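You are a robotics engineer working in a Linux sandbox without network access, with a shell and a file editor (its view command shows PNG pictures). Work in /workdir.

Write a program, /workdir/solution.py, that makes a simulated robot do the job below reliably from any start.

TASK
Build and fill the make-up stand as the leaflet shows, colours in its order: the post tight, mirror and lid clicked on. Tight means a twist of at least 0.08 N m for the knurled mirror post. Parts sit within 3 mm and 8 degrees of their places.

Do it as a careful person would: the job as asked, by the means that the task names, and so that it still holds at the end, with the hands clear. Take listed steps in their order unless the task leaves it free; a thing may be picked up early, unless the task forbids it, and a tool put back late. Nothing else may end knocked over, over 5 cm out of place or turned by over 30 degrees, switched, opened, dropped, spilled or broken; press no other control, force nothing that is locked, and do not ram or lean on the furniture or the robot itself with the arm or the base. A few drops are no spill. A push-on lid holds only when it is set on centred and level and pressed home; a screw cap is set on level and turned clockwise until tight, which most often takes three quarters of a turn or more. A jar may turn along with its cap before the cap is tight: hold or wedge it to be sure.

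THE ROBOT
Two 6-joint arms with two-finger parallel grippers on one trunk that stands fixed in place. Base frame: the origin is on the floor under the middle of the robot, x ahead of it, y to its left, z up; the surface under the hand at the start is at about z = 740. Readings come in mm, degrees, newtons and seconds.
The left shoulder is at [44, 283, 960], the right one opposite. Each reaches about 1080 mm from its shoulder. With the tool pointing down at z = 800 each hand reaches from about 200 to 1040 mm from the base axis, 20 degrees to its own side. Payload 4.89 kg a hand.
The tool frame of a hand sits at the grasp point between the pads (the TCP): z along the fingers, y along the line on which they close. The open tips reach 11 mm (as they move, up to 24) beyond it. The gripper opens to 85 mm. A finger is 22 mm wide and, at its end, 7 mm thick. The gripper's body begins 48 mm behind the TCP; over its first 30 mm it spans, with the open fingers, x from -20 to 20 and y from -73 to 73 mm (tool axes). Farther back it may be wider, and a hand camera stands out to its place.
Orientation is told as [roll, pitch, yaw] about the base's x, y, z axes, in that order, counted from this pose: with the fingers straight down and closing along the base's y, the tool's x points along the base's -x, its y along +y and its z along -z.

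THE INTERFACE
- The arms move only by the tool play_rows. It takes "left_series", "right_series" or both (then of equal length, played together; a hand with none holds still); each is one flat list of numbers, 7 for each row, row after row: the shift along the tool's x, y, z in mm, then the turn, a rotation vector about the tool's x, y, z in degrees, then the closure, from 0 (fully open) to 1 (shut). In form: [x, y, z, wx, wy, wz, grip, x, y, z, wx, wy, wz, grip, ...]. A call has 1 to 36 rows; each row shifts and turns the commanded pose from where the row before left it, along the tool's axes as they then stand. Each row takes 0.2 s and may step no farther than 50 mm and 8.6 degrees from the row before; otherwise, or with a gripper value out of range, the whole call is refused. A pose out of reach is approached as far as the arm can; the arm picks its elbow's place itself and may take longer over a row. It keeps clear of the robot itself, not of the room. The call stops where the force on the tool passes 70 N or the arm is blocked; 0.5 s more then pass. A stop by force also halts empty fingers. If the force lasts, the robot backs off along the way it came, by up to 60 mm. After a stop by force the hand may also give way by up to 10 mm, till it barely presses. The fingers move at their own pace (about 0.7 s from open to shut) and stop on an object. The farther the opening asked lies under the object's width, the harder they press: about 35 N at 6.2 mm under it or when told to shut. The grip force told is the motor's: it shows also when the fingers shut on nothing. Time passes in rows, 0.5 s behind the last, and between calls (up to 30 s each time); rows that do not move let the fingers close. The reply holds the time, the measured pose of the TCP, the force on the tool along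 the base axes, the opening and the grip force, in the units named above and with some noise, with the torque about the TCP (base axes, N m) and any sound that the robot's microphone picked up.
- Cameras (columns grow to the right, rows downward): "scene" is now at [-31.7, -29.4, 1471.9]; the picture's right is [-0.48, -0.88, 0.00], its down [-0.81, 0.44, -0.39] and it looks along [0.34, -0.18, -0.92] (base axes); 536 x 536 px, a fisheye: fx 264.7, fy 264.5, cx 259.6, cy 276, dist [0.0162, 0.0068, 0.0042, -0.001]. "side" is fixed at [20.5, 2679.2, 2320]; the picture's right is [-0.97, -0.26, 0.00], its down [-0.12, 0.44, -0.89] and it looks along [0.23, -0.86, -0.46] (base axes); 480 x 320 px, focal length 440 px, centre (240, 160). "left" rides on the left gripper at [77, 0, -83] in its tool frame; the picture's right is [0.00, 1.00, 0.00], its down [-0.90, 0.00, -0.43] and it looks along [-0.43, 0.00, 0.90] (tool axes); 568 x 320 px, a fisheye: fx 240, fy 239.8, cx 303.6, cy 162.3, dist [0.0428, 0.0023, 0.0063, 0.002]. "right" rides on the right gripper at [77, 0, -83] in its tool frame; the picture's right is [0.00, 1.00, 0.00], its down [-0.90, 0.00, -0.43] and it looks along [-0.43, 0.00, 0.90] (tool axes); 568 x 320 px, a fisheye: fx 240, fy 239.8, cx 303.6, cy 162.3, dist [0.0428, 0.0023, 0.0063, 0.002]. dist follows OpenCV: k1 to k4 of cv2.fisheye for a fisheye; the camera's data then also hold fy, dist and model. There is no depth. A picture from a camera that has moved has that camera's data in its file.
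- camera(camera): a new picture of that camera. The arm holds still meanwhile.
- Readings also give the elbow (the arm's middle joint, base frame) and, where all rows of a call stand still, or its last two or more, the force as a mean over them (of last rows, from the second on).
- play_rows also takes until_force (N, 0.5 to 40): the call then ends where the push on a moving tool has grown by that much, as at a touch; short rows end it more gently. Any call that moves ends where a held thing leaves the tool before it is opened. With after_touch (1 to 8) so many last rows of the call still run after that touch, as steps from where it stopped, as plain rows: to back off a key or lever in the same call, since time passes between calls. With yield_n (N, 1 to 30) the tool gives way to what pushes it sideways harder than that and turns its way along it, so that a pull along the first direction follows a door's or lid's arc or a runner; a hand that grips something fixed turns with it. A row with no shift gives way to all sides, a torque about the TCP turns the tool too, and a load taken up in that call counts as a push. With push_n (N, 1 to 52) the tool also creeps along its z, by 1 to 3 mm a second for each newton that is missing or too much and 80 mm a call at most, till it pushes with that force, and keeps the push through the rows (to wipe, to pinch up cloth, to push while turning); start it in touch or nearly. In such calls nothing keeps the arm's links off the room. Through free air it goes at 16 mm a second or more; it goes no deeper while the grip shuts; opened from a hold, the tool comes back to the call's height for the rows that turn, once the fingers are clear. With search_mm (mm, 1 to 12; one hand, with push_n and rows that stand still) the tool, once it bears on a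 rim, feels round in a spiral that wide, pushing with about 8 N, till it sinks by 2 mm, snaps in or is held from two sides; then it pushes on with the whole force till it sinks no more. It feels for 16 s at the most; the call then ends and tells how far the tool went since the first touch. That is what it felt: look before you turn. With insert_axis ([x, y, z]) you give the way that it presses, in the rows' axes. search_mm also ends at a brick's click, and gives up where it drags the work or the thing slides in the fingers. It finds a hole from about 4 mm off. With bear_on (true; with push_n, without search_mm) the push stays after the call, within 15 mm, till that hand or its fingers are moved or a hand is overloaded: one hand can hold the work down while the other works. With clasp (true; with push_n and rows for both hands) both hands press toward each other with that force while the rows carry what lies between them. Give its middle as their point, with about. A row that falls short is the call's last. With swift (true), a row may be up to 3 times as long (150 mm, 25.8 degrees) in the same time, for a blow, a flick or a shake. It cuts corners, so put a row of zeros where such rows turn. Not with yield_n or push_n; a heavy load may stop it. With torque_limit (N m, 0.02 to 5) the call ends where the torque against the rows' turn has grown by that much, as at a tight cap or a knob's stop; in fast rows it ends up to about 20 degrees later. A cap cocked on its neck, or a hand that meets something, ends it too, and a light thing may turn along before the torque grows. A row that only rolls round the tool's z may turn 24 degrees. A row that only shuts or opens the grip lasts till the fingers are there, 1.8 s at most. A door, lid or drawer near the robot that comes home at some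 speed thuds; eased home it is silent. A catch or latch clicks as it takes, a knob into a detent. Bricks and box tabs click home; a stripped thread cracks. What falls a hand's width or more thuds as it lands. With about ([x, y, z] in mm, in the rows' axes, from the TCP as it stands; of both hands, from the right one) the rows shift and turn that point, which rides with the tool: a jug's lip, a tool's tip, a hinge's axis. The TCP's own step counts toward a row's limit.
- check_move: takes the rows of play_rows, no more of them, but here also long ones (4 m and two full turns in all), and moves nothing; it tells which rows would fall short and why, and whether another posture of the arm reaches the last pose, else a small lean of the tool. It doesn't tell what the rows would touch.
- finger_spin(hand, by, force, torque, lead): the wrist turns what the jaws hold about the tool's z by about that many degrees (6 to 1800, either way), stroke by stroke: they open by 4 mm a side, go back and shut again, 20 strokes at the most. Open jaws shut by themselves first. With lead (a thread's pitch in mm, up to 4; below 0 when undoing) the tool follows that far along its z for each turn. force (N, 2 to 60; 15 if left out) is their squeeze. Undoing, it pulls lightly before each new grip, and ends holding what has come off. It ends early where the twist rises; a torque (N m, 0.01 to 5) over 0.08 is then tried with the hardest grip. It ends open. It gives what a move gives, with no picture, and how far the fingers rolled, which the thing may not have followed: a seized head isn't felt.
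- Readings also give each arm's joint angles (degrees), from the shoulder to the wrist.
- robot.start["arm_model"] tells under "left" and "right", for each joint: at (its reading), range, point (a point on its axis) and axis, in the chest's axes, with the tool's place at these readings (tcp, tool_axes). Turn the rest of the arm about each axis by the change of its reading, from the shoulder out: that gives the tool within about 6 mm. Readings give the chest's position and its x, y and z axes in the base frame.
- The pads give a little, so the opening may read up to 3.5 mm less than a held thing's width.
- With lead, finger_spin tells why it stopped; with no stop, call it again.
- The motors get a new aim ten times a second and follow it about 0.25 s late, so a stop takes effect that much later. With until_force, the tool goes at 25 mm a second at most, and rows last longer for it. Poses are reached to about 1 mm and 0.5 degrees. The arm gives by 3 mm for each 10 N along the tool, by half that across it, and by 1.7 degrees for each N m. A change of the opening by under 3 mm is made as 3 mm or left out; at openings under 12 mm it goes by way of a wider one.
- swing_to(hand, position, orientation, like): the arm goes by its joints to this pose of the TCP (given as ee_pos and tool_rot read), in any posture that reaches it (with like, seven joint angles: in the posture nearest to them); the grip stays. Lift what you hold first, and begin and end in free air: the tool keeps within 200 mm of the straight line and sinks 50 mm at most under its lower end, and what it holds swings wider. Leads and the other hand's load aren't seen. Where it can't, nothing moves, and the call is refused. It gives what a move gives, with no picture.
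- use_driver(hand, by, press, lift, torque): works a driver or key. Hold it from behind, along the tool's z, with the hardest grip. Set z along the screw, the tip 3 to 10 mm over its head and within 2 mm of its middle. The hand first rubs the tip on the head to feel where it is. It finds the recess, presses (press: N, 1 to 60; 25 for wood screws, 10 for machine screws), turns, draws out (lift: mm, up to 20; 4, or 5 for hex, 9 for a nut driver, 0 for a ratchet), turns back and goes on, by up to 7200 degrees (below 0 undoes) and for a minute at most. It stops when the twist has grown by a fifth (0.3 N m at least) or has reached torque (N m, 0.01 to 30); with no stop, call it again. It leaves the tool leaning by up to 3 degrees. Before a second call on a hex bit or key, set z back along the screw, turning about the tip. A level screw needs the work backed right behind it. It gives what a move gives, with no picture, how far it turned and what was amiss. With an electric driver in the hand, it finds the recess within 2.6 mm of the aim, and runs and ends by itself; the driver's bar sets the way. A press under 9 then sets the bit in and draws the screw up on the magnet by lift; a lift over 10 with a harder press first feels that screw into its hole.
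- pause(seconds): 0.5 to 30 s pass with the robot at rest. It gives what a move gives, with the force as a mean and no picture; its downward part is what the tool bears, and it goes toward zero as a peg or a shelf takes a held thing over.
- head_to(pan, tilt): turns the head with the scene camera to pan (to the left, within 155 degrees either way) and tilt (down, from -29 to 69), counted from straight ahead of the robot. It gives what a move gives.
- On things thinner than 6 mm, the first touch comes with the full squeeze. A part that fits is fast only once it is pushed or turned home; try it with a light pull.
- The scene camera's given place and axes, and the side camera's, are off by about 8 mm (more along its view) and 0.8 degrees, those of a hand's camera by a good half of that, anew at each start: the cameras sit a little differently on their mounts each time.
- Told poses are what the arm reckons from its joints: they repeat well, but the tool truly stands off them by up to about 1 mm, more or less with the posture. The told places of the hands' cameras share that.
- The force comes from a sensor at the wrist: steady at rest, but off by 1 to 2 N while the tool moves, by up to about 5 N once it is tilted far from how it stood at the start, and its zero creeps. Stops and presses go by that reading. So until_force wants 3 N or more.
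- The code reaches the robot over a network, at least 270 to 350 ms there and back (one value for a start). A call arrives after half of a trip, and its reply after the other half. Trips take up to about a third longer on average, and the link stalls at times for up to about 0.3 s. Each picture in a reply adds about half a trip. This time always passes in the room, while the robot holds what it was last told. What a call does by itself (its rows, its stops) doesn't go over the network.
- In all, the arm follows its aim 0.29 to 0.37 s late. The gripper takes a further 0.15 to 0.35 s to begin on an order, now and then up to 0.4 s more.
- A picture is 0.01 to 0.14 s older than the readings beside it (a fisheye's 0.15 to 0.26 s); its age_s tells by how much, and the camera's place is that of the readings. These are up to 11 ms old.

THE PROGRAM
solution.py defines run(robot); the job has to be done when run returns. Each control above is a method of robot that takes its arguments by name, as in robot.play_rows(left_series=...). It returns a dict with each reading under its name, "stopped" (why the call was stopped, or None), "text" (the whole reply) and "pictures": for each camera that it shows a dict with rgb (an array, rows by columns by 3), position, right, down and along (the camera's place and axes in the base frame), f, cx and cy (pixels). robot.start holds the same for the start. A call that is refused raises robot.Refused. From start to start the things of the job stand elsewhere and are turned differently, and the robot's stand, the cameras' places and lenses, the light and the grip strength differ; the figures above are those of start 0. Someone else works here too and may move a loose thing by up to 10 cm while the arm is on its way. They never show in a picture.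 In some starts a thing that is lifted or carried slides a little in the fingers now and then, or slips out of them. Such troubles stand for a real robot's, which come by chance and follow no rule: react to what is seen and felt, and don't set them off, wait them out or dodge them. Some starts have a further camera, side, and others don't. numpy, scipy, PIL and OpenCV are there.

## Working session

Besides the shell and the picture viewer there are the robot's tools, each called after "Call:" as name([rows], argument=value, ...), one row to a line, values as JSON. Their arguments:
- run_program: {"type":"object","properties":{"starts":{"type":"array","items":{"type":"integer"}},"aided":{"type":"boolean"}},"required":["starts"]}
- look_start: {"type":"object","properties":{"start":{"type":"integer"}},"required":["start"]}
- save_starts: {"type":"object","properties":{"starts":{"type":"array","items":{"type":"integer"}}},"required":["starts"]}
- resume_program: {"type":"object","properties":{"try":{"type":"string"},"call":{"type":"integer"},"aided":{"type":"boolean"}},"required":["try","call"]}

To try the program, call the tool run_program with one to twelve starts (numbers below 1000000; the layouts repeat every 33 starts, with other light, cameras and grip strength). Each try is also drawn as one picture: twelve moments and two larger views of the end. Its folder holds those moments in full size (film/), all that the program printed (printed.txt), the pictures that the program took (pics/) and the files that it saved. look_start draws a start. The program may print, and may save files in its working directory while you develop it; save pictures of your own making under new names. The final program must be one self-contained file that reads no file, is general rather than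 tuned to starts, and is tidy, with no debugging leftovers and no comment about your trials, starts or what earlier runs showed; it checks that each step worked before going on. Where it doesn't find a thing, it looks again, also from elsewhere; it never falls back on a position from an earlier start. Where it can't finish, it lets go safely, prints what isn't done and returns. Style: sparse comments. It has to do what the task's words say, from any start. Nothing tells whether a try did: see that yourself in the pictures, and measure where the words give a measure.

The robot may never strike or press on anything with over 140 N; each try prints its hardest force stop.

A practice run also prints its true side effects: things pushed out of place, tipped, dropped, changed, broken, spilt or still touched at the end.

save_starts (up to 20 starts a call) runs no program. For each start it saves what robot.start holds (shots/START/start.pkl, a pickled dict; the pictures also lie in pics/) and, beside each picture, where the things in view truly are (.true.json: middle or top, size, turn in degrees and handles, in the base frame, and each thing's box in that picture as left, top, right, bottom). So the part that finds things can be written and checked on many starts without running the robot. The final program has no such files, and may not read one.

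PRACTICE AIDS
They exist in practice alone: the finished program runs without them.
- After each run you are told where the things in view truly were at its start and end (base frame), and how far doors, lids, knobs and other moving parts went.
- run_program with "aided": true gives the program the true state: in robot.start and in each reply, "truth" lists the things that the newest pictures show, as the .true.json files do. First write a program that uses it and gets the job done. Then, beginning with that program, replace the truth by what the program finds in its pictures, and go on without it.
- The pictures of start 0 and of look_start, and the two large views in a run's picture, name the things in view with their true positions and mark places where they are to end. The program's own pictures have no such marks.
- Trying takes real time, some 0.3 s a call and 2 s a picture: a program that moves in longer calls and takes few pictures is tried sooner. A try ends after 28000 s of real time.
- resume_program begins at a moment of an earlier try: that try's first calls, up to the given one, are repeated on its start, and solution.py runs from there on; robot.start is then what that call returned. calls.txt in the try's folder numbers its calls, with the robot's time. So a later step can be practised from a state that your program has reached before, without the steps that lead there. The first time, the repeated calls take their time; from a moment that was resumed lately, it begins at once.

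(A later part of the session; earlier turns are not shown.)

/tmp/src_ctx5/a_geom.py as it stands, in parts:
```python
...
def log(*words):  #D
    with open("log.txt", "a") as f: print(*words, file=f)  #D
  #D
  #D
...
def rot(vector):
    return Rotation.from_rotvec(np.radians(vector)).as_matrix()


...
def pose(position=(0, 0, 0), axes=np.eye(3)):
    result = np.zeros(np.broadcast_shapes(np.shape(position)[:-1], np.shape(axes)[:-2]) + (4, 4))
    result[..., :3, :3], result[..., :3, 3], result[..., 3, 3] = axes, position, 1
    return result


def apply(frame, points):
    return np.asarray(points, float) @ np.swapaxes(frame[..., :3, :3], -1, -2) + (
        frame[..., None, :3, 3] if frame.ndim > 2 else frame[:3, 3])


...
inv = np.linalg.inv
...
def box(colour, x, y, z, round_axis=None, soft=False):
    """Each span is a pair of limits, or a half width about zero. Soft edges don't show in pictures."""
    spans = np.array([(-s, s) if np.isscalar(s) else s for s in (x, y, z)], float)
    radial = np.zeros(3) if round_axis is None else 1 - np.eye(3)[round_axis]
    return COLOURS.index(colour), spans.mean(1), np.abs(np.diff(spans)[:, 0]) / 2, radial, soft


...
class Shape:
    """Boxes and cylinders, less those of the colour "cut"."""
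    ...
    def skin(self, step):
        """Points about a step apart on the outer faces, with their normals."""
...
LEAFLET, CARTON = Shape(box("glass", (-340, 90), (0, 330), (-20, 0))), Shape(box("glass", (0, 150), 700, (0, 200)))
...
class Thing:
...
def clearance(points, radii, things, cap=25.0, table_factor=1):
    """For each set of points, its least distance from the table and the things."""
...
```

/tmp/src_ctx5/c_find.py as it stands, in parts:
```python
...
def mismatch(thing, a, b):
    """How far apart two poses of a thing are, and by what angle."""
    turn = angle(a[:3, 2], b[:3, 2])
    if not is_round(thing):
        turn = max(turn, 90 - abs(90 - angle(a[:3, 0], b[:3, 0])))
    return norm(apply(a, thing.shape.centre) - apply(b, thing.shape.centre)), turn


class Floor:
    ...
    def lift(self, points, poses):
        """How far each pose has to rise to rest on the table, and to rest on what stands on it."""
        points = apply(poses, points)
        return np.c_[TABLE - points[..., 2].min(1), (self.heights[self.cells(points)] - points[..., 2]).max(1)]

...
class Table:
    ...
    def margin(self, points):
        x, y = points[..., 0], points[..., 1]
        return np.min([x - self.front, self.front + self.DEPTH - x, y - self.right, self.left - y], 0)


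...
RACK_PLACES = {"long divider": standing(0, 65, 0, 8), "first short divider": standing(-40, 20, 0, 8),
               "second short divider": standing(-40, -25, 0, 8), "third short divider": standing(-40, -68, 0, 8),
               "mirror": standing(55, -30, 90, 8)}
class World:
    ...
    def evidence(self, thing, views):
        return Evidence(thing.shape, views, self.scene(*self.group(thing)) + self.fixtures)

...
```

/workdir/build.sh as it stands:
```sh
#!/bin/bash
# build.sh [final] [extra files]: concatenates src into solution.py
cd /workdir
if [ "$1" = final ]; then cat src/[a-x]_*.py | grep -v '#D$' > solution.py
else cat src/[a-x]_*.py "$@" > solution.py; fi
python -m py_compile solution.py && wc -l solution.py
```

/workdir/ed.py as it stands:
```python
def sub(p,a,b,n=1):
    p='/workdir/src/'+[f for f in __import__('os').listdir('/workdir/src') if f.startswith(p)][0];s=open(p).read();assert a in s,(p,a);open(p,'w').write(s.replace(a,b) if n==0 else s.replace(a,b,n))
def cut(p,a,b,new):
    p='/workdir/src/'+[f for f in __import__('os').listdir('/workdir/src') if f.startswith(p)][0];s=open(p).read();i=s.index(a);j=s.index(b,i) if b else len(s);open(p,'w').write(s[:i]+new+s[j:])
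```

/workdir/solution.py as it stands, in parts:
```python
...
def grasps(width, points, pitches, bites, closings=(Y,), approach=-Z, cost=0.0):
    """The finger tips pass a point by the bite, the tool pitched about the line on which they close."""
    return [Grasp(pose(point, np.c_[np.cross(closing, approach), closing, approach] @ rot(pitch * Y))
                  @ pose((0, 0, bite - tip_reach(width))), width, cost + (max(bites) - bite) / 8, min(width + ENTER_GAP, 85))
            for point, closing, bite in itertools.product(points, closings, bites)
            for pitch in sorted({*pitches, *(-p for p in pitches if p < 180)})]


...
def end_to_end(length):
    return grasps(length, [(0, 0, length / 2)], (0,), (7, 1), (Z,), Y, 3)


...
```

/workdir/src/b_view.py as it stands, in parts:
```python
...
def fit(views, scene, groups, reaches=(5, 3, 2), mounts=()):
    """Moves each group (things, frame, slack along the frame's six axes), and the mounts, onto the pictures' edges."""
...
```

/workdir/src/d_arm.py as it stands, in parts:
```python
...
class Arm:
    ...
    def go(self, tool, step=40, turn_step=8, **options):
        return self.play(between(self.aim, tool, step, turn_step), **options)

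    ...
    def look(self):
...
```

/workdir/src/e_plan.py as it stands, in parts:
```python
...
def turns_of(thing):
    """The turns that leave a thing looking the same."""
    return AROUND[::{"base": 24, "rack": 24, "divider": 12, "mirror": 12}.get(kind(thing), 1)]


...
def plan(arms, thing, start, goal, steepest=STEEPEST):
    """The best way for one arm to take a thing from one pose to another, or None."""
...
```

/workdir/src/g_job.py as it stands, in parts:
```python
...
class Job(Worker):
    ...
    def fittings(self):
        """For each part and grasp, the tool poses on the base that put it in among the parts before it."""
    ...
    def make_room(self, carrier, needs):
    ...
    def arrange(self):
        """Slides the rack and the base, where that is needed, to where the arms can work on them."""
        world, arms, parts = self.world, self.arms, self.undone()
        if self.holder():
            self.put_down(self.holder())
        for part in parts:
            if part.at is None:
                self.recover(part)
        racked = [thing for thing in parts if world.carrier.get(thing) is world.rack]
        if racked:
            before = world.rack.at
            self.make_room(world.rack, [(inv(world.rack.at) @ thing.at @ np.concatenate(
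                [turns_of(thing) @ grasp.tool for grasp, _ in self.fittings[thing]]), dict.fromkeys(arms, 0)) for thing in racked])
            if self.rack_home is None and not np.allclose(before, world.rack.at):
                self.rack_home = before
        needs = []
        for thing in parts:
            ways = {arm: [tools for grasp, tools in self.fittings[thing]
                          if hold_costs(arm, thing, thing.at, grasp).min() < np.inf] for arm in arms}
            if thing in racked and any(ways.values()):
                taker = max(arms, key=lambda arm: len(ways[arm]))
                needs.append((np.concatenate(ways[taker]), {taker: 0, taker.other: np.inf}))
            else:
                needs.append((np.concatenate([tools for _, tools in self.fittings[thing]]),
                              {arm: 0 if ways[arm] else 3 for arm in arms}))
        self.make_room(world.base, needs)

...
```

Call:
resume_program(try="037_start2087", call=296, aided=true)

```text
start 2087: the program ran to its end; ended at 1742 s after 221 calls; force stops 0; side effects: none; picture: runs/038_start2087/film.png
truly, at the start (base frame, mm): bamboo stand base middle [852.0, 97.0, 755.0], turned 37.0 degrees; long divider middle [890.0, 405.0, 763.0], turned -94.0 degrees; short divider middle [847.0, 447.0, 763.0], turned -94.0 degrees; short divider middle [802.0, 450.0, 763.0], turned -94.0 degrees; short divider middle [759.0, 453.0, 763.0], turned -94.0 degrees; black brush cup middle [661.0, 311.0, 783.0], turned 63.0 degrees; teal cotton pot middle [894.0, -247.0, 768.0], turned 8.0 degrees; red lipstick middle [658.0, -118.0, 776.0], turned 68.0 degrees; red nail polish middle [911.0, -368.0, 776.0], turned -89.0 degrees; orange lipstick middle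 [656.0, 146.0, 776.0], turned 47.0 degrees; orange nail polish middle [796.0, -125.0, 776.0], turned 173.0 degrees; pink lipstick middle [727.0, -316.0, 776.0], turned -107.0 degrees; pink nail polish middle [962.0, -80.0, 776.0], turned 94.0 degrees; purple lipstick middle [730.0, -270.0, 776.0], turned -115.0 degrees; purple nail polish middle [606.0, -46.0, 776.0], turned -122.0 degrees; knurled mirror post middle [1046.0, 343.0, 751.0], turned 73.0 degrees
truly, at the end (base frame, mm): bamboo stand base middle [855.0, 112.0, 755.0], turned 40.0 degrees; long divider middle [874.0, 89.0, 769.0], turned 40.0 degrees; short divider middle [874.0, 89.0, 769.0], turned 130.0 degrees; short divider middle [847.0, 65.0, 769.0], turned 130.0 degrees; short divider middle [901.0, 112.0, 769.0], turned 130.0 degrees; black brush cup middle [661.0, 311.0, 783.0], turned 63.0 degrees; teal cotton pot middle [894.0, -247.0, 768.0], turned 8.0 degrees; red lipstick middle [658.0, -118.0, 776.0], turned 68.0 degrees; red nail polish middle [911.0, -368.0, 776.0], turned -89.0 degrees; orange lipstick middle [656.0, 146.0, 776.0], turned 47.0 degrees; orange nail polish middle [796.0, -125.0, 776.0], turned 173.0 degrees; pink lipstick middle [727.0, -316.0, 776.0], turned -107.0 degrees; pink nail polish middle [962.0, -80.0, 776.0], turned 94.0 degrees; purple lipstick middle [730.0, -270.0, 776.0], turned -115.0 degrees; purple nail polish middle [606.0, -46.0, 776.0], turned -122.0 degrees; knurled mirror post middle [1046.0, 343.0, 751.0], turned 73.0 degrees
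undone ['long divider', 'first short divider', 'second short divider', 'third short divider']
done long divider
done first short divider
done second short divider
done third short divider
```

Call:
resume_program(try="037_start2030", call=583, aided=true)

```text
start 2030: the program ran to its end; ended at 2615 s after 77 calls; force stops 0; side effects: none; picture: runs/039_start2030/film.png
truly, at the start (base frame, mm): bamboo stand base middle [859.0, 135.0, 755.0], turned -91.0 degrees; long divider middle [955.0, 385.0, 763.0], turned -90.0 degrees; short divider middle [910.0, 425.0, 763.0], turned -90.0 degrees; short divider middle [865.0, 425.0, 763.0], turned -90.0 degrees; short divider middle [822.0, 425.0, 763.0], turned -90.0 degrees; black brush cup middle [668.0, 205.0, 783.0], turned 116.0 degrees; teal cotton pot middle [984.0, 48.0, 768.0], turned 13.0 degrees; red lipstick middle [712.0, -350.0, 776.0], turned 30.0 degrees; red nail polish middle [737.0, 177.0, 776.0], turned -33.0 degrees; orange lipstick middle [705.0, 10.0, 776.0], turned -99.0 degrees; orange nail polish middle [1039.0, -138.0, 776.0], turned 147.0 degrees; pink lipstick middle [976.0, -287.0, 776.0], turned -70.0 degrees; pink nail polish middle [915.0, -79.0, 776.0], turned -75.0 degrees; purple lipstick middle [710.0, -173.0, 776.0], turned 106.0 degrees; purple nail polish middle [785.0, -158.0, 776.0], turned -84.0 degrees; knurled mirror post middle [865.0, 563.0, 751.0], turned 153.0 degrees
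truly, at the end (base frame, mm): bamboo stand base middle [864.0, 143.0, 755.0], turned -92.0 degrees; long divider middle [835.0, 144.0, 769.0], turned -92.0 degrees; short divider middle [835.0, 144.0, 769.0], turned 178.0 degrees; short divider middle [836.0, 180.0, 769.0], turned 178.0 degrees; short divider middle [834.0, 107.0, 769.0], turned 178.0 degrees; black brush cup middle [668.0, 205.0, 783.0], turned 116.0 degrees; teal cotton pot middle [984.0, 48.0, 768.0], turned 13.0 degrees; red lipstick middle [712.0, -350.0, 776.0], turned 30.0 degrees; red nail polish middle [737.0, 177.0, 776.0], turned -33.0 degrees; orange lipstick middle [705.0, 10.0, 776.0], turned -99.0 degrees; orange nail polish middle [1039.0, -138.0, 776.0], turned 147.0 degrees; pink lipstick middle [976.0, -287.0, 776.0], turned -70.0 degrees; pink nail polish middle [915.0, -79.0, 776.0], turned -75.0 degrees; purple lipstick middle [710.0, -173.0, 776.0], turned 106.0 degrees; purple nail polish middle [785.0, -158.0, 776.0], turned -84.0 degrees; knurled mirror post middle [865.0, 563.0, 751.0], turned 153.0 degrees
undone ['third short divider', 'post', 'mirror', 'cup']
done long divider
done first short divider
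done second short divider
done third short divider
```

```bash
cd /workdir; ls src; ./build.sh final; grep -n "log(\|keep(\|#D\|truth\|open(\|pickle\|print(" solution.py | cut -c1-150; echo ---; grep -n "#" solution.py | cut -c1-170; echo ---; python -m pyflakes solution.py 2>&1 | head; awk 'length>130' solution.py | wc -l; awk 'NF==0{b++; if(b>2) print "blank run at", NR; next}{b=0}' solution.py; sed -n 1,60p solution.py
```

```text
a_geom.py
b_view.py
c_find.py
d_arm.py
e_plan.py
f_job.py
g_job.py
2230 solution.py
913:                verdict += (facing * ends)[end].mean() * np.clip(np.log(ratio / 0.28), -1, 1)
1012:            seen = np.log([view.sample(view.project(spots)).clip(0) + 0.1 for view in views])
1013:            misfit = {order: (seen - np.log(np.array([PALETTE[hue][1] for hue in order]) + 0.1)).std(1).mean(1).min()
2227:        print("Stopped:", trouble)
2230:        print("Not done:", ", ".join(thing.name for thing in job.undone()) or "the whole stand")
---
39:# ---------------------------------------------------------------- geometry
104:# ---------------------------------------------------------------- shapes
106:# Each colour in shadow, in plain light and at its brightest, relative to the table top.
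339:# ---------------------------------------------------------------- pictures
491:    if thing.name.endswith("divider") and abs(thing.at[2, 1]) > 0.4:  # its face may shine lighter than the shadows round it
569:# ---------------------------------------------------------------- finding things
571:# The tilts in which each kind of thing comes to rest; the first is that in which it is laid out.
1022:# ---------------------------------------------------------------- arms
1025:SAG = 16  # room kept under a carried thing, which may slide down in the fingers
1260:# ---------------------------------------------------------------- planning
1524:# ---------------------------------------------------------------- the robot's skills
1885:# ---------------------------------------------------------------- the job
2123:            return self.inspect(["divider"]) if divider else None  # one that jams may lift the others
---
python3.13: No module named pyflakes
12
"""Builds and fills the bamboo make-up stand. Lengths are in mm, angles in degrees, poses are 4x4 matrices."""
import collections
import contextlib
import functools
import itertools

import cv2
import numpy as np
from scipy.ndimage import maximum_filter1d
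from scipy.spatial import cKDTree
from scipy.spatial.distance import cdist
from scipy.spatial.transform import Rotation

TABLE = 740.0
X, Y, Z = np.eye(3)
DOWN = np.diag([-1.0, 1.0, -1.0])
SIDES = {"left": 1, "right": -1}
RANDOM = np.random.default_rng(0)


class Trouble(Exception):
    """A step did not work out; the job looks again and retries, as often as its patience allows."""
    patience = 8


class NoWay(Trouble):
    """A pose can't be reached."""


class Missing(Trouble):
    """A thing is nowhere to be seen."""
    patience = 3


class Moved(Trouble):
    """A thing is not where it was."""


# ---------------------------------------------------------------- geometry

def rot(vector):
    return Rotation.from_rotvec(np.radians(vector)).as_matrix()


def turn_of(matrix):
    return np.degrees(Rotation.from_matrix(matrix).as_rotvec())


def pose(position=(0, 0, 0), axes=np.eye(3)):
    result = np.zeros(np.broadcast_shapes(np.shape(position)[:-1], np.shape(axes)[:-2]) + (4, 4))
    result[..., :3, :3], result[..., :3, 3], result[..., 3, 3] = axes, position, 1
    return result


def apply(frame, points):
    return np.asarray(points, float) @ np.swapaxes(frame[..., :3, :3], -1, -2) + (
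        frame[..., None, :3, 3] if frame.ndim > 2 else frame[:3, 3])


def shifted(frame, by):
```

```bash
cd /workdir; cat > lint.py <<'E'
import ast,re,collections
src=open('solution.py').read();tree=ast.parse(src)
names=collections.Counter(n.id for n in ast.walk(tree) if isinstance(n,ast.Name) and isinstance(n.ctx,ast.Load))
attrs=collections.Counter(n.attr for n in ast.walk(tree) if isinstance(n,ast.Attribute) and isinstance(n.ctx,ast.Load))
for n in ast.walk(tree):
    if isinstance(n,(ast.FunctionDef,ast.ClassDef)) and not n.name.startswith('__') and not names[n.name] and not attrs[n.name]: print('unused def',n.name)
    if isinstance(n,ast.Attribute) and isinstance(n.ctx,ast.Store) and not attrs[n.attr]: print('unused attr',n.attr,n.lineno)
    if isinstance(n,ast.FunctionDef):
        st={m.id:m.lineno for m in ast.walk(n) if isinstance(m,ast.Name) and isinstance(m.ctx,ast.Store)}
        st.update({a.arg:n.lineno for a in n.args.args if a.arg!='self'})
        ld={m.id for m in ast.walk(n) if isinstance(m,ast.Name) and isinstance(m.ctx,ast.Load)}
        for k in st:
            if k not in ld and k!='_': print('unused local',n.name,k,st[k])
for n in tree.body:
    if isinstance(n,ast.Assign):
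        for m in ast.walk(n):
            if isinstance(m,ast.Name) and isinstance(m.ctx,ast.Store) and not names[m.id]: print('unused global',m.id)
    if isinstance(n,(ast.Import,ast.ImportFrom)):
        for a in n.names:
            if not names[a.asname or a.name]: print('unused import',a.name)
import builtins
defined={n.id for n in ast.walk(tree) if isinstance(n,ast.Name) and isinstance(n.ctx,ast.Store)}|{n.name for n in ast.walk(tree) if isinstance(n,(ast.FunctionDef,ast.ClassDef))}|{a.arg for a in ast.walk(tree) if isinstance(a,ast.arg)}|{(a.asname or a.name) for a in ast.walk(tree) if isinstance(a,ast.alias)}|{h.name for h in ast.walk(tree) if isinstance(h,ast.ExceptHandler)}|set(dir(builtins))
print('undefined',set(names)-defined)
# locals that are read but only set on stripped lines
import symtable
def walk(t,glob):
    for s in t.get_symbols():
        if s.is_global() and s.is_referenced() and s.get_name() not in glob: print('unbound',t.get_name(),s.get_name())
    for c in t.get_children(): walk(c,glob)
t=symtable.symtable(src,'s','exec');walk(t,{s.get_name() for s in t.get_symbols() if s.is_assigned() or s.is_imported() or s.is_namespace()}|set(dir(builtins)))
E
python lint.py; awk 'length>130 {print NR": "length}' solution.py | tr '\n' ' '; grep -n "_ = \|, _ =\|_, " solution.py | cut -c1-160; grep -n "#D$" src/*.py | grep -v "^[^ ]* *\(log\|keep\)(" | cut -c1-150
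```

```text
unused def run
unused local hand_over before 1735
unused global _
undefined set()
265: 131 757: 136 872: 132 982: 138 1018: 134 1308: 132 1312: 132 1354: 132 1355: 132 1433: 137 1682: 137 1976: 131 348:        left, _, right = np.linalg.svd(np.array([picture[k] for k in ("right", "down", "along")], float).T)
526:                points, across, miss, clarity, _ = match_edges(view, thing, scene, reach)
553:        points, across, _, _, clarity = (a[::2] for a in match_edges(view, thing, scene, 36))
563:        _, _, miss, clarity, _ = match_edges(view, thing, scene, 2)
709:        depth, _, colour, _ = cast(self.others, view.eye, view.rays(grid.reshape(-1, 2)))
767:            if len(found) < count and all(self.shape.uncut.distance(apply(inv(at), spread)).max() > 4 for _, at in found):
797:        _, cell, crowd = np.unique(spots[keep, :2] // (2 * shape.size), axis=0, return_inverse=True, return_counts=True)
990:        _, thing.at, i = max(rated, key=lambda entry: entry[0])
1351:    joints, spare, _ = arm.posture(flat)
1950:        tools = self.world.base.at @ np.concatenate([tools for _, tools in self.fittings[thing]])
1987:                needs.append((np.concatenate([tools for _, tools in self.fittings[thing]]),
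src/a_geom.py:21:np.set_printoptions(precision=2, suppress=True, linewidth=200, legacy="1.25")  #D
src/a_geom.py:23:    with open("log.txt", "a") as f: print(*words, file=f)  #D
src/a_geom.py:24:  #D
src/a_geom.py:25:  #D
src/a_geom.py:26:KEPT = []  #D
src/a_geom.py:28:    import pickle  #D
src/a_geom.py:29:    KEPT.append(dict(truth=truth, held=arm.held and (arm.held.name, arm.held.taken_from), carriers={a.name: b.name for a, b in arm.wo
src/a_geom.py:30:    with open("looks.pkl", "ab") as f: pickle.dump(KEPT.pop(), f)  #D
src/a_geom.py:31:    KEPT.append(0); log("  look", len(KEPT) - 1, arm.side, arm.reading["time_s"], view.hand.at[:3, 3])  #D
src/d_arm.py:97:        if self.reading["stopped"] or "heard" in self.reading["text"] or control == "finger_spin" or "push_n" in arguments: log("  ", 
```

```bash
cd /workdir; grep -n "view, before = taker.look" -A3 src/f_job.py | cut -c1-170; grep -n "for _\|(_\|_)" solution.py | head -12 | cut -c1-150; for n in 265 757 872 982 1018 1308 1312 1354 1355 1433 1682 1976; do sed -n ${n}p solution.py; done
```

```text
221:            view, before = taker.look(), thing.at
222-            fit([view], [thing, giver.hand], [([thing], giver.at, (2, 2, 2, 2, 3, 2))], (7, 5, 3, 2))
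223-            log("  held out", round(support([view], [thing, giver.hand], [thing]), 2), (thing.at - before)[:3, 3], turn_of(thing.at[:3, :3] @ before[:3, :3].T))  #D
224-            taker.go(thing.at @ take.grasp.tool @ pose(-40 * Z))
378:        for _ in range(5):
524:        for view, (i, (things, frame, _)) in itertools.product(views, enumerate(groups)):
540:        for (things, frame, _), part in zip(groups, change.reshape(-1, 6)):
767:            if len(found) < count and all(self.shape.uncut.distance(apply(inv(at), spread)).max() > 4 for _, at in found):
806:        for _ in range(2 + tumbled):
1205:        for _ in range(3):
1480:    for _ in range(6):
1567:        for _ in range(3):
1595:            for _ in range(3):
1762:        for _ in range(3):
1857:        for _ in range(steps):
1878:        for _ in range(3):
    "long divider": Shape(box("ebony", 72.5, 2, (0, 30)), *[box("cut", (x - 2.5, x + 2.5), 2.02, (15, 31)) for x in (-36, 0, 36)]),
            points, headings = apply(poses, points), view.headings(apply(poses, points), tangents @ np.swapaxes(poses[:, :3, :3], 1, 2))
        if thing.name in RACK_PLACES and np.all(np.less(mismatch(thing, thing.at, self.rack.at @ RACK_PLACES[thing.name]), (3, 5))):
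        evidence, doubt = self.evidence(thing, [view]), 0.002 * (np.abs(slide) + np.abs(swing)) + 0.07 * (swing != 0) + 0.06 * (slide < 0)
        self.fixtures = [Thing("leaflet", LEAFLET, plan.at), Thing("carton", CARTON, standing(self.table.front + Table.DEPTH + 5, 0))]
    + [grasp for x, y, _ in (rot(30 * Z).T, rot(-30 * Z).T) for grasp in grasps(18, [(0, 0, 6)], (0, 20, 60), (3,), (x, -x), y, 6)],
    "polish": grasps(16, [(0, 0, 56)], PITCHES, (10, 6, 3)) + grasps(28, [(0, 0, 17)], LOW_PITCHES, (8, 2), cost=3) + end_to_end(72)
    cost = tilt / 15 + np.maximum(tilt - 50, 0) / 5 + np.maximum(30 - spare, 0) / 15 + wrist / 300 + np.maximum(wrist - 140, 0) / 10
    failures = sum((norm((flat - tool)[:, :2, 3]) < 30) & (np.abs(flat - tool)[:, :3, :3].max((1, 2)) < 0.2) for tool in arm.barred)
        if clearance(points + way[1:, None] + 4 * Z, 0 * skin[:, 0], others).min() < -1 or world.table.margin(points + shift).min() < 20:
        high, low = (max(35, max(map(top_of, things)) + 15 - tips) for things in (world.group(world.carrier.get(thing, thing)), [thing]))
                [turns_of(thing) @ grasp.tool for grasp, _ in self.fittings[thing]]), dict.fromkeys(arms, 0)) for thing in racked])
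```

```bash
cd /workdir; cp -r src /tmp/src_bak_1700; python - <<'E'
from ed import *
import re
sub('f_','            view, before = taker.look(), thing.at\n            fit([view], [thing, giver.hand]','            fit([taker.look()], [thing, giver.hand]')
cut('f_','            log("  held out"','            taker.go(thing.at @ take.grasp.tool @ pose(-40','')
def anyfile(a,b):
    import glob
    hits=[f for f in glob.glob('/workdir/src/*.py') if a in open(f).read()];assert len(hits)==1,(a,hits)
    s=open(hits[0]).read();open(hits[0],'w').write(s.replace(a,b))
anyfile('''Shape(box("ebony", 72.5, 2, (0, 30)), *[box("cut"''','''Shape(box("ebony", 72.5, 2, (0, 30)),
                          *[box("cut"''')
anyfile('''            points, headings = apply(poses, points), view.headings(apply(poses, points), tangents @ np.swapaxes(poses[:, :3, :3], 1, 2))''','''            points = apply(poses, points)
            headings = view.headings(points, tangents @ np.swapaxes(poses[:, :3, :3], 1, 2))''')
anyfile('''        if thing.name in RACK_PLACES and np.all(np.less(mismatch(thing, thing.at, self.rack.at @ RACK_PLACES[thing.name]), (3, 5))):''','''        slot = RACK_PLACES.get(thing.name)
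        if slot is not None and np.all(np.less(mismatch(thing, thing.at, self.rack.at @ slot), (3, 5))):''')
anyfile('''        evidence, doubt = self.evidence(thing, [view]), 0.002 * (np.abs(slide)''','''        evidence = self.evidence(thing, [view])
        doubt = 0.002 * (np.abs(slide)''')
anyfile('''Thing("leaflet", LEAFLET, plan.at), Thing("carton"''','''Thing("leaflet", LEAFLET, plan.at),
                         Thing("carton"''')
anyfile('''    + [grasp for x, y, _ in (rot(30 * Z).T, rot(-30 * Z).T) for grasp in''','''    + [grasp for x, y, _ in (rot(30 * Z).T, rot(-30 * Z).T)
       for grasp in''')
anyfile('''    cost = tilt / 15 + np.maximum(tilt - 50, 0) / 5 + np.maximum(30 - spare, 0) / 15 + wrist / 300 + np.maximum(wrist - 140, 0) / 10''','''    cost = tilt / 15 + np.maximum(tilt - 50, 0) / 5 + np.maximum(30 - spare, 0) / 15
    cost += wrist / 300 + np.maximum(wrist - 140, 0) / 10''')
anyfile('''.max((1, 2)) < 0.2) for tool in arm.barred)''','''.max((1, 2)) < 0.2)
                   for tool in arm.barred)''')
anyfile('''        if clearance(points + way[1:, None] + 4 * Z, 0 * skin[:, 0], others).min() < -1 or world.table.margin(points + shift).min() < 20:''','''        if (clearance(points + way[1:, None] + 4 * Z, 0 * skin[:, 0], others).min() < -1
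                or world.table.margin(points + shift).min() < 20):''')
anyfile('''+ 15 - tips) for things in (world.group''','''+ 15 - tips)
                     for things in (world.group''')
anyfile('''            self.make_room(world.rack, [(inv(world.rack.at) @ thing.at @ np.concatenate(
                [turns_of(thing) @ grasp.tool for grasp, _ in self.fittings[thing]]), dict.fromkeys(arms, 0)) for thing in racked])''','''            tools = [thing.at @ np.concatenate([turns_of(thing) @ grasp.tool for grasp, _ in self.fittings[thing]])
                     for thing in racked]
            self.make_room(world.rack, [(inv(before) @ poses, dict.fromkeys(arms, 0)) for poses in tools])''')
E
grep -n '"polish": grasps' -B6 -A8 src/e_plan.py | cut -c1-150; grep -n "slot = RACK" -B8 -A5 src/c_find.py | cut -c1-150; grep -n "headings = view.headings" -B5 -A5 src/c_find.py | cut -c1-150
```

```text
50-    + grasps(18, [(0, 0, 6)], (0, 20), (7, 4), (X, -X), Y, 2)
51-    + [grasp for x, y, _ in (rot(30 * Z).T, rot(-30 * Z).T)
52-       for grasp in grasps(18, [(0, 0, 6)], (0, 20, 60), (3,), (x, -x), y, 6)],
53-    "cup": grasps(48, [(0, 0, 66)], PITCHES, (10,)) + grasps(48, [(0, 0, 20)], LOW_PITCHES, (10, 3), cost=2),
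54-    "pot": grasps(48, [(0, 0, 36)], PITCHES, (10,)) + grasps(48, [(0, 0, 18)], LOW_PITCHES, (10, 3), cost=2) + end_to_end(55),
55-    "lid": grasps(18, [(0, 0, 19)], range(0, 91, 15), (6, 3, 1)) + grasps(48, [(0, 0, 7.5)], range(0, 181, 15), (5,), cost=2),
56:    "polish": grasps(16, [(0, 0, 56)], PITCHES, (10, 6, 3)) + grasps(28, [(0, 0, 17)], LOW_PITCHES, (8, 2), cost=3) + end_to_end(72)
57-    + grasps(28, [(0, 0, 6)], range(105, 166, 20), (2,), cost=7) + grasps(16, [(0, 0, 68)], (60, 75, 90), (2,), cost=7),
58-    "lipstick": grasps(21, [(0, 0, 52)], PITCHES, (10, 5, 1)) + grasps(21, [(0, 0, 19)], LOW_PITCHES, (8, 1), cost=3)
59-    + end_to_end(71) + grasps(21, [(0, 0, 67)], (75, 90), (2,), cost=7)}
60-
61-
62-@functools.cache
63-def grasps_of(thing):
64-    """The listed grasps that keep clear of the thing itself, also with the fingers less open for tight places."""
299-            thing.at = at
300-
301-    def lose(self, thing):
302-        thing.last_seen, thing.at = thing.centre, None
303-        self.carrier.pop(thing, None)
304-
305-    def attach(self, thing):
306-        """Lets a thing that stands in its place in the rack move with it again."""
307:        slot = RACK_PLACES.get(thing.name)
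308-        if slot is not None and np.all(np.less(mismatch(thing, thing.at, self.rack.at @ slot), (3, 5))):
309-            self.carrier[thing] = self.rack
310-
311-    def freedom(self, thing, slack=FLAT):
312-        return self.group(thing), pose(thing.centre), slack
187-    def contour_score(self, poses, n=48):
188-        total, weight = 0, n / 8
189-        for view, lines, depth in zip(self.views, self.lines, self.depths):
190-            points, tangents = np.moveaxis(contours(self.shape)[self.sides(view, poses), :, :n], 1, 0)
191-            points = apply(poses, points)
192:            headings = view.headings(points, tangents @ np.swapaxes(poses[:, :3, :3], 1, 2))
193-            u, v = view.cells(points)
194-            clear = (depth[v, u] > norm(points - view.eye) - 5) & ~view.hidden[v, u]
195-            total, weight = total + ((lines[headings, v, u] - 0.25) * clear).sum(1), weight + (0.3 + 0.7 * clear).sum(1)
196-        return total / weight
197-
```

```bash
cd /workdir; export OMP_NUM_THREADS=1; python - <<'E'
from ed import *
sub('e_','''(8, 2), cost=3) + end_to_end(72)
    + grasps(28, [(0, 0, 6)], range(105, 166, 20), (2,), cost=7) + grasps(16''','''(8, 2), cost=3)
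    + end_to_end(72) + grasps(28, [(0, 0, 6)], range(105, 166, 20), (2,), cost=7)
    + grasps(16''')
E
./build.sh final; python lint.py; awk 'length>130' solution.py | wc -l; (python fake.py q 0 2>&1 | tail -3 | cut -c1-200) & python fake.py q 7 2>&1 | tail -3 | cut -c1-200; wait; grep -n "def arrange" -A19 solution.py | tail -11; cp solution.py /tmp/final_v1.py
```

```text
2241 solution.py
unused def run
unused global _
undefined set()
0
0 ok sim 822 cpu 35 picks 19 [('base', 18.9, (array([-60., -15.]), -15), [])] set()
7 ok sim 826 cpu 55 picks 20 [('base', 33.2, (array([-120.,   45.]), 45), ['cup'])] set()
1983-        if racked:
1984-            before = world.rack.at
1985-            tools = [thing.at @ np.concatenate([turns_of(thing) @ grasp.tool for grasp, _ in self.fittings[thing]])
1986-                     for thing in racked]
1987-            self.make_room(world.rack, [(inv(before) @ poses, dict.fromkeys(arms, 0)) for poses in tools])
1988-            if self.rack_home is None and not np.allclose(before, world.rack.at):
1989-                self.rack_home = before
1990-        needs = []
1991-        for thing in parts:
1992-            ways = {arm: [tools for grasp, tools in self.fittings[thing]
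1993-                          if hold_costs(arm, thing, thing.at, grasp).min() < np.inf] for arm in arms}
```

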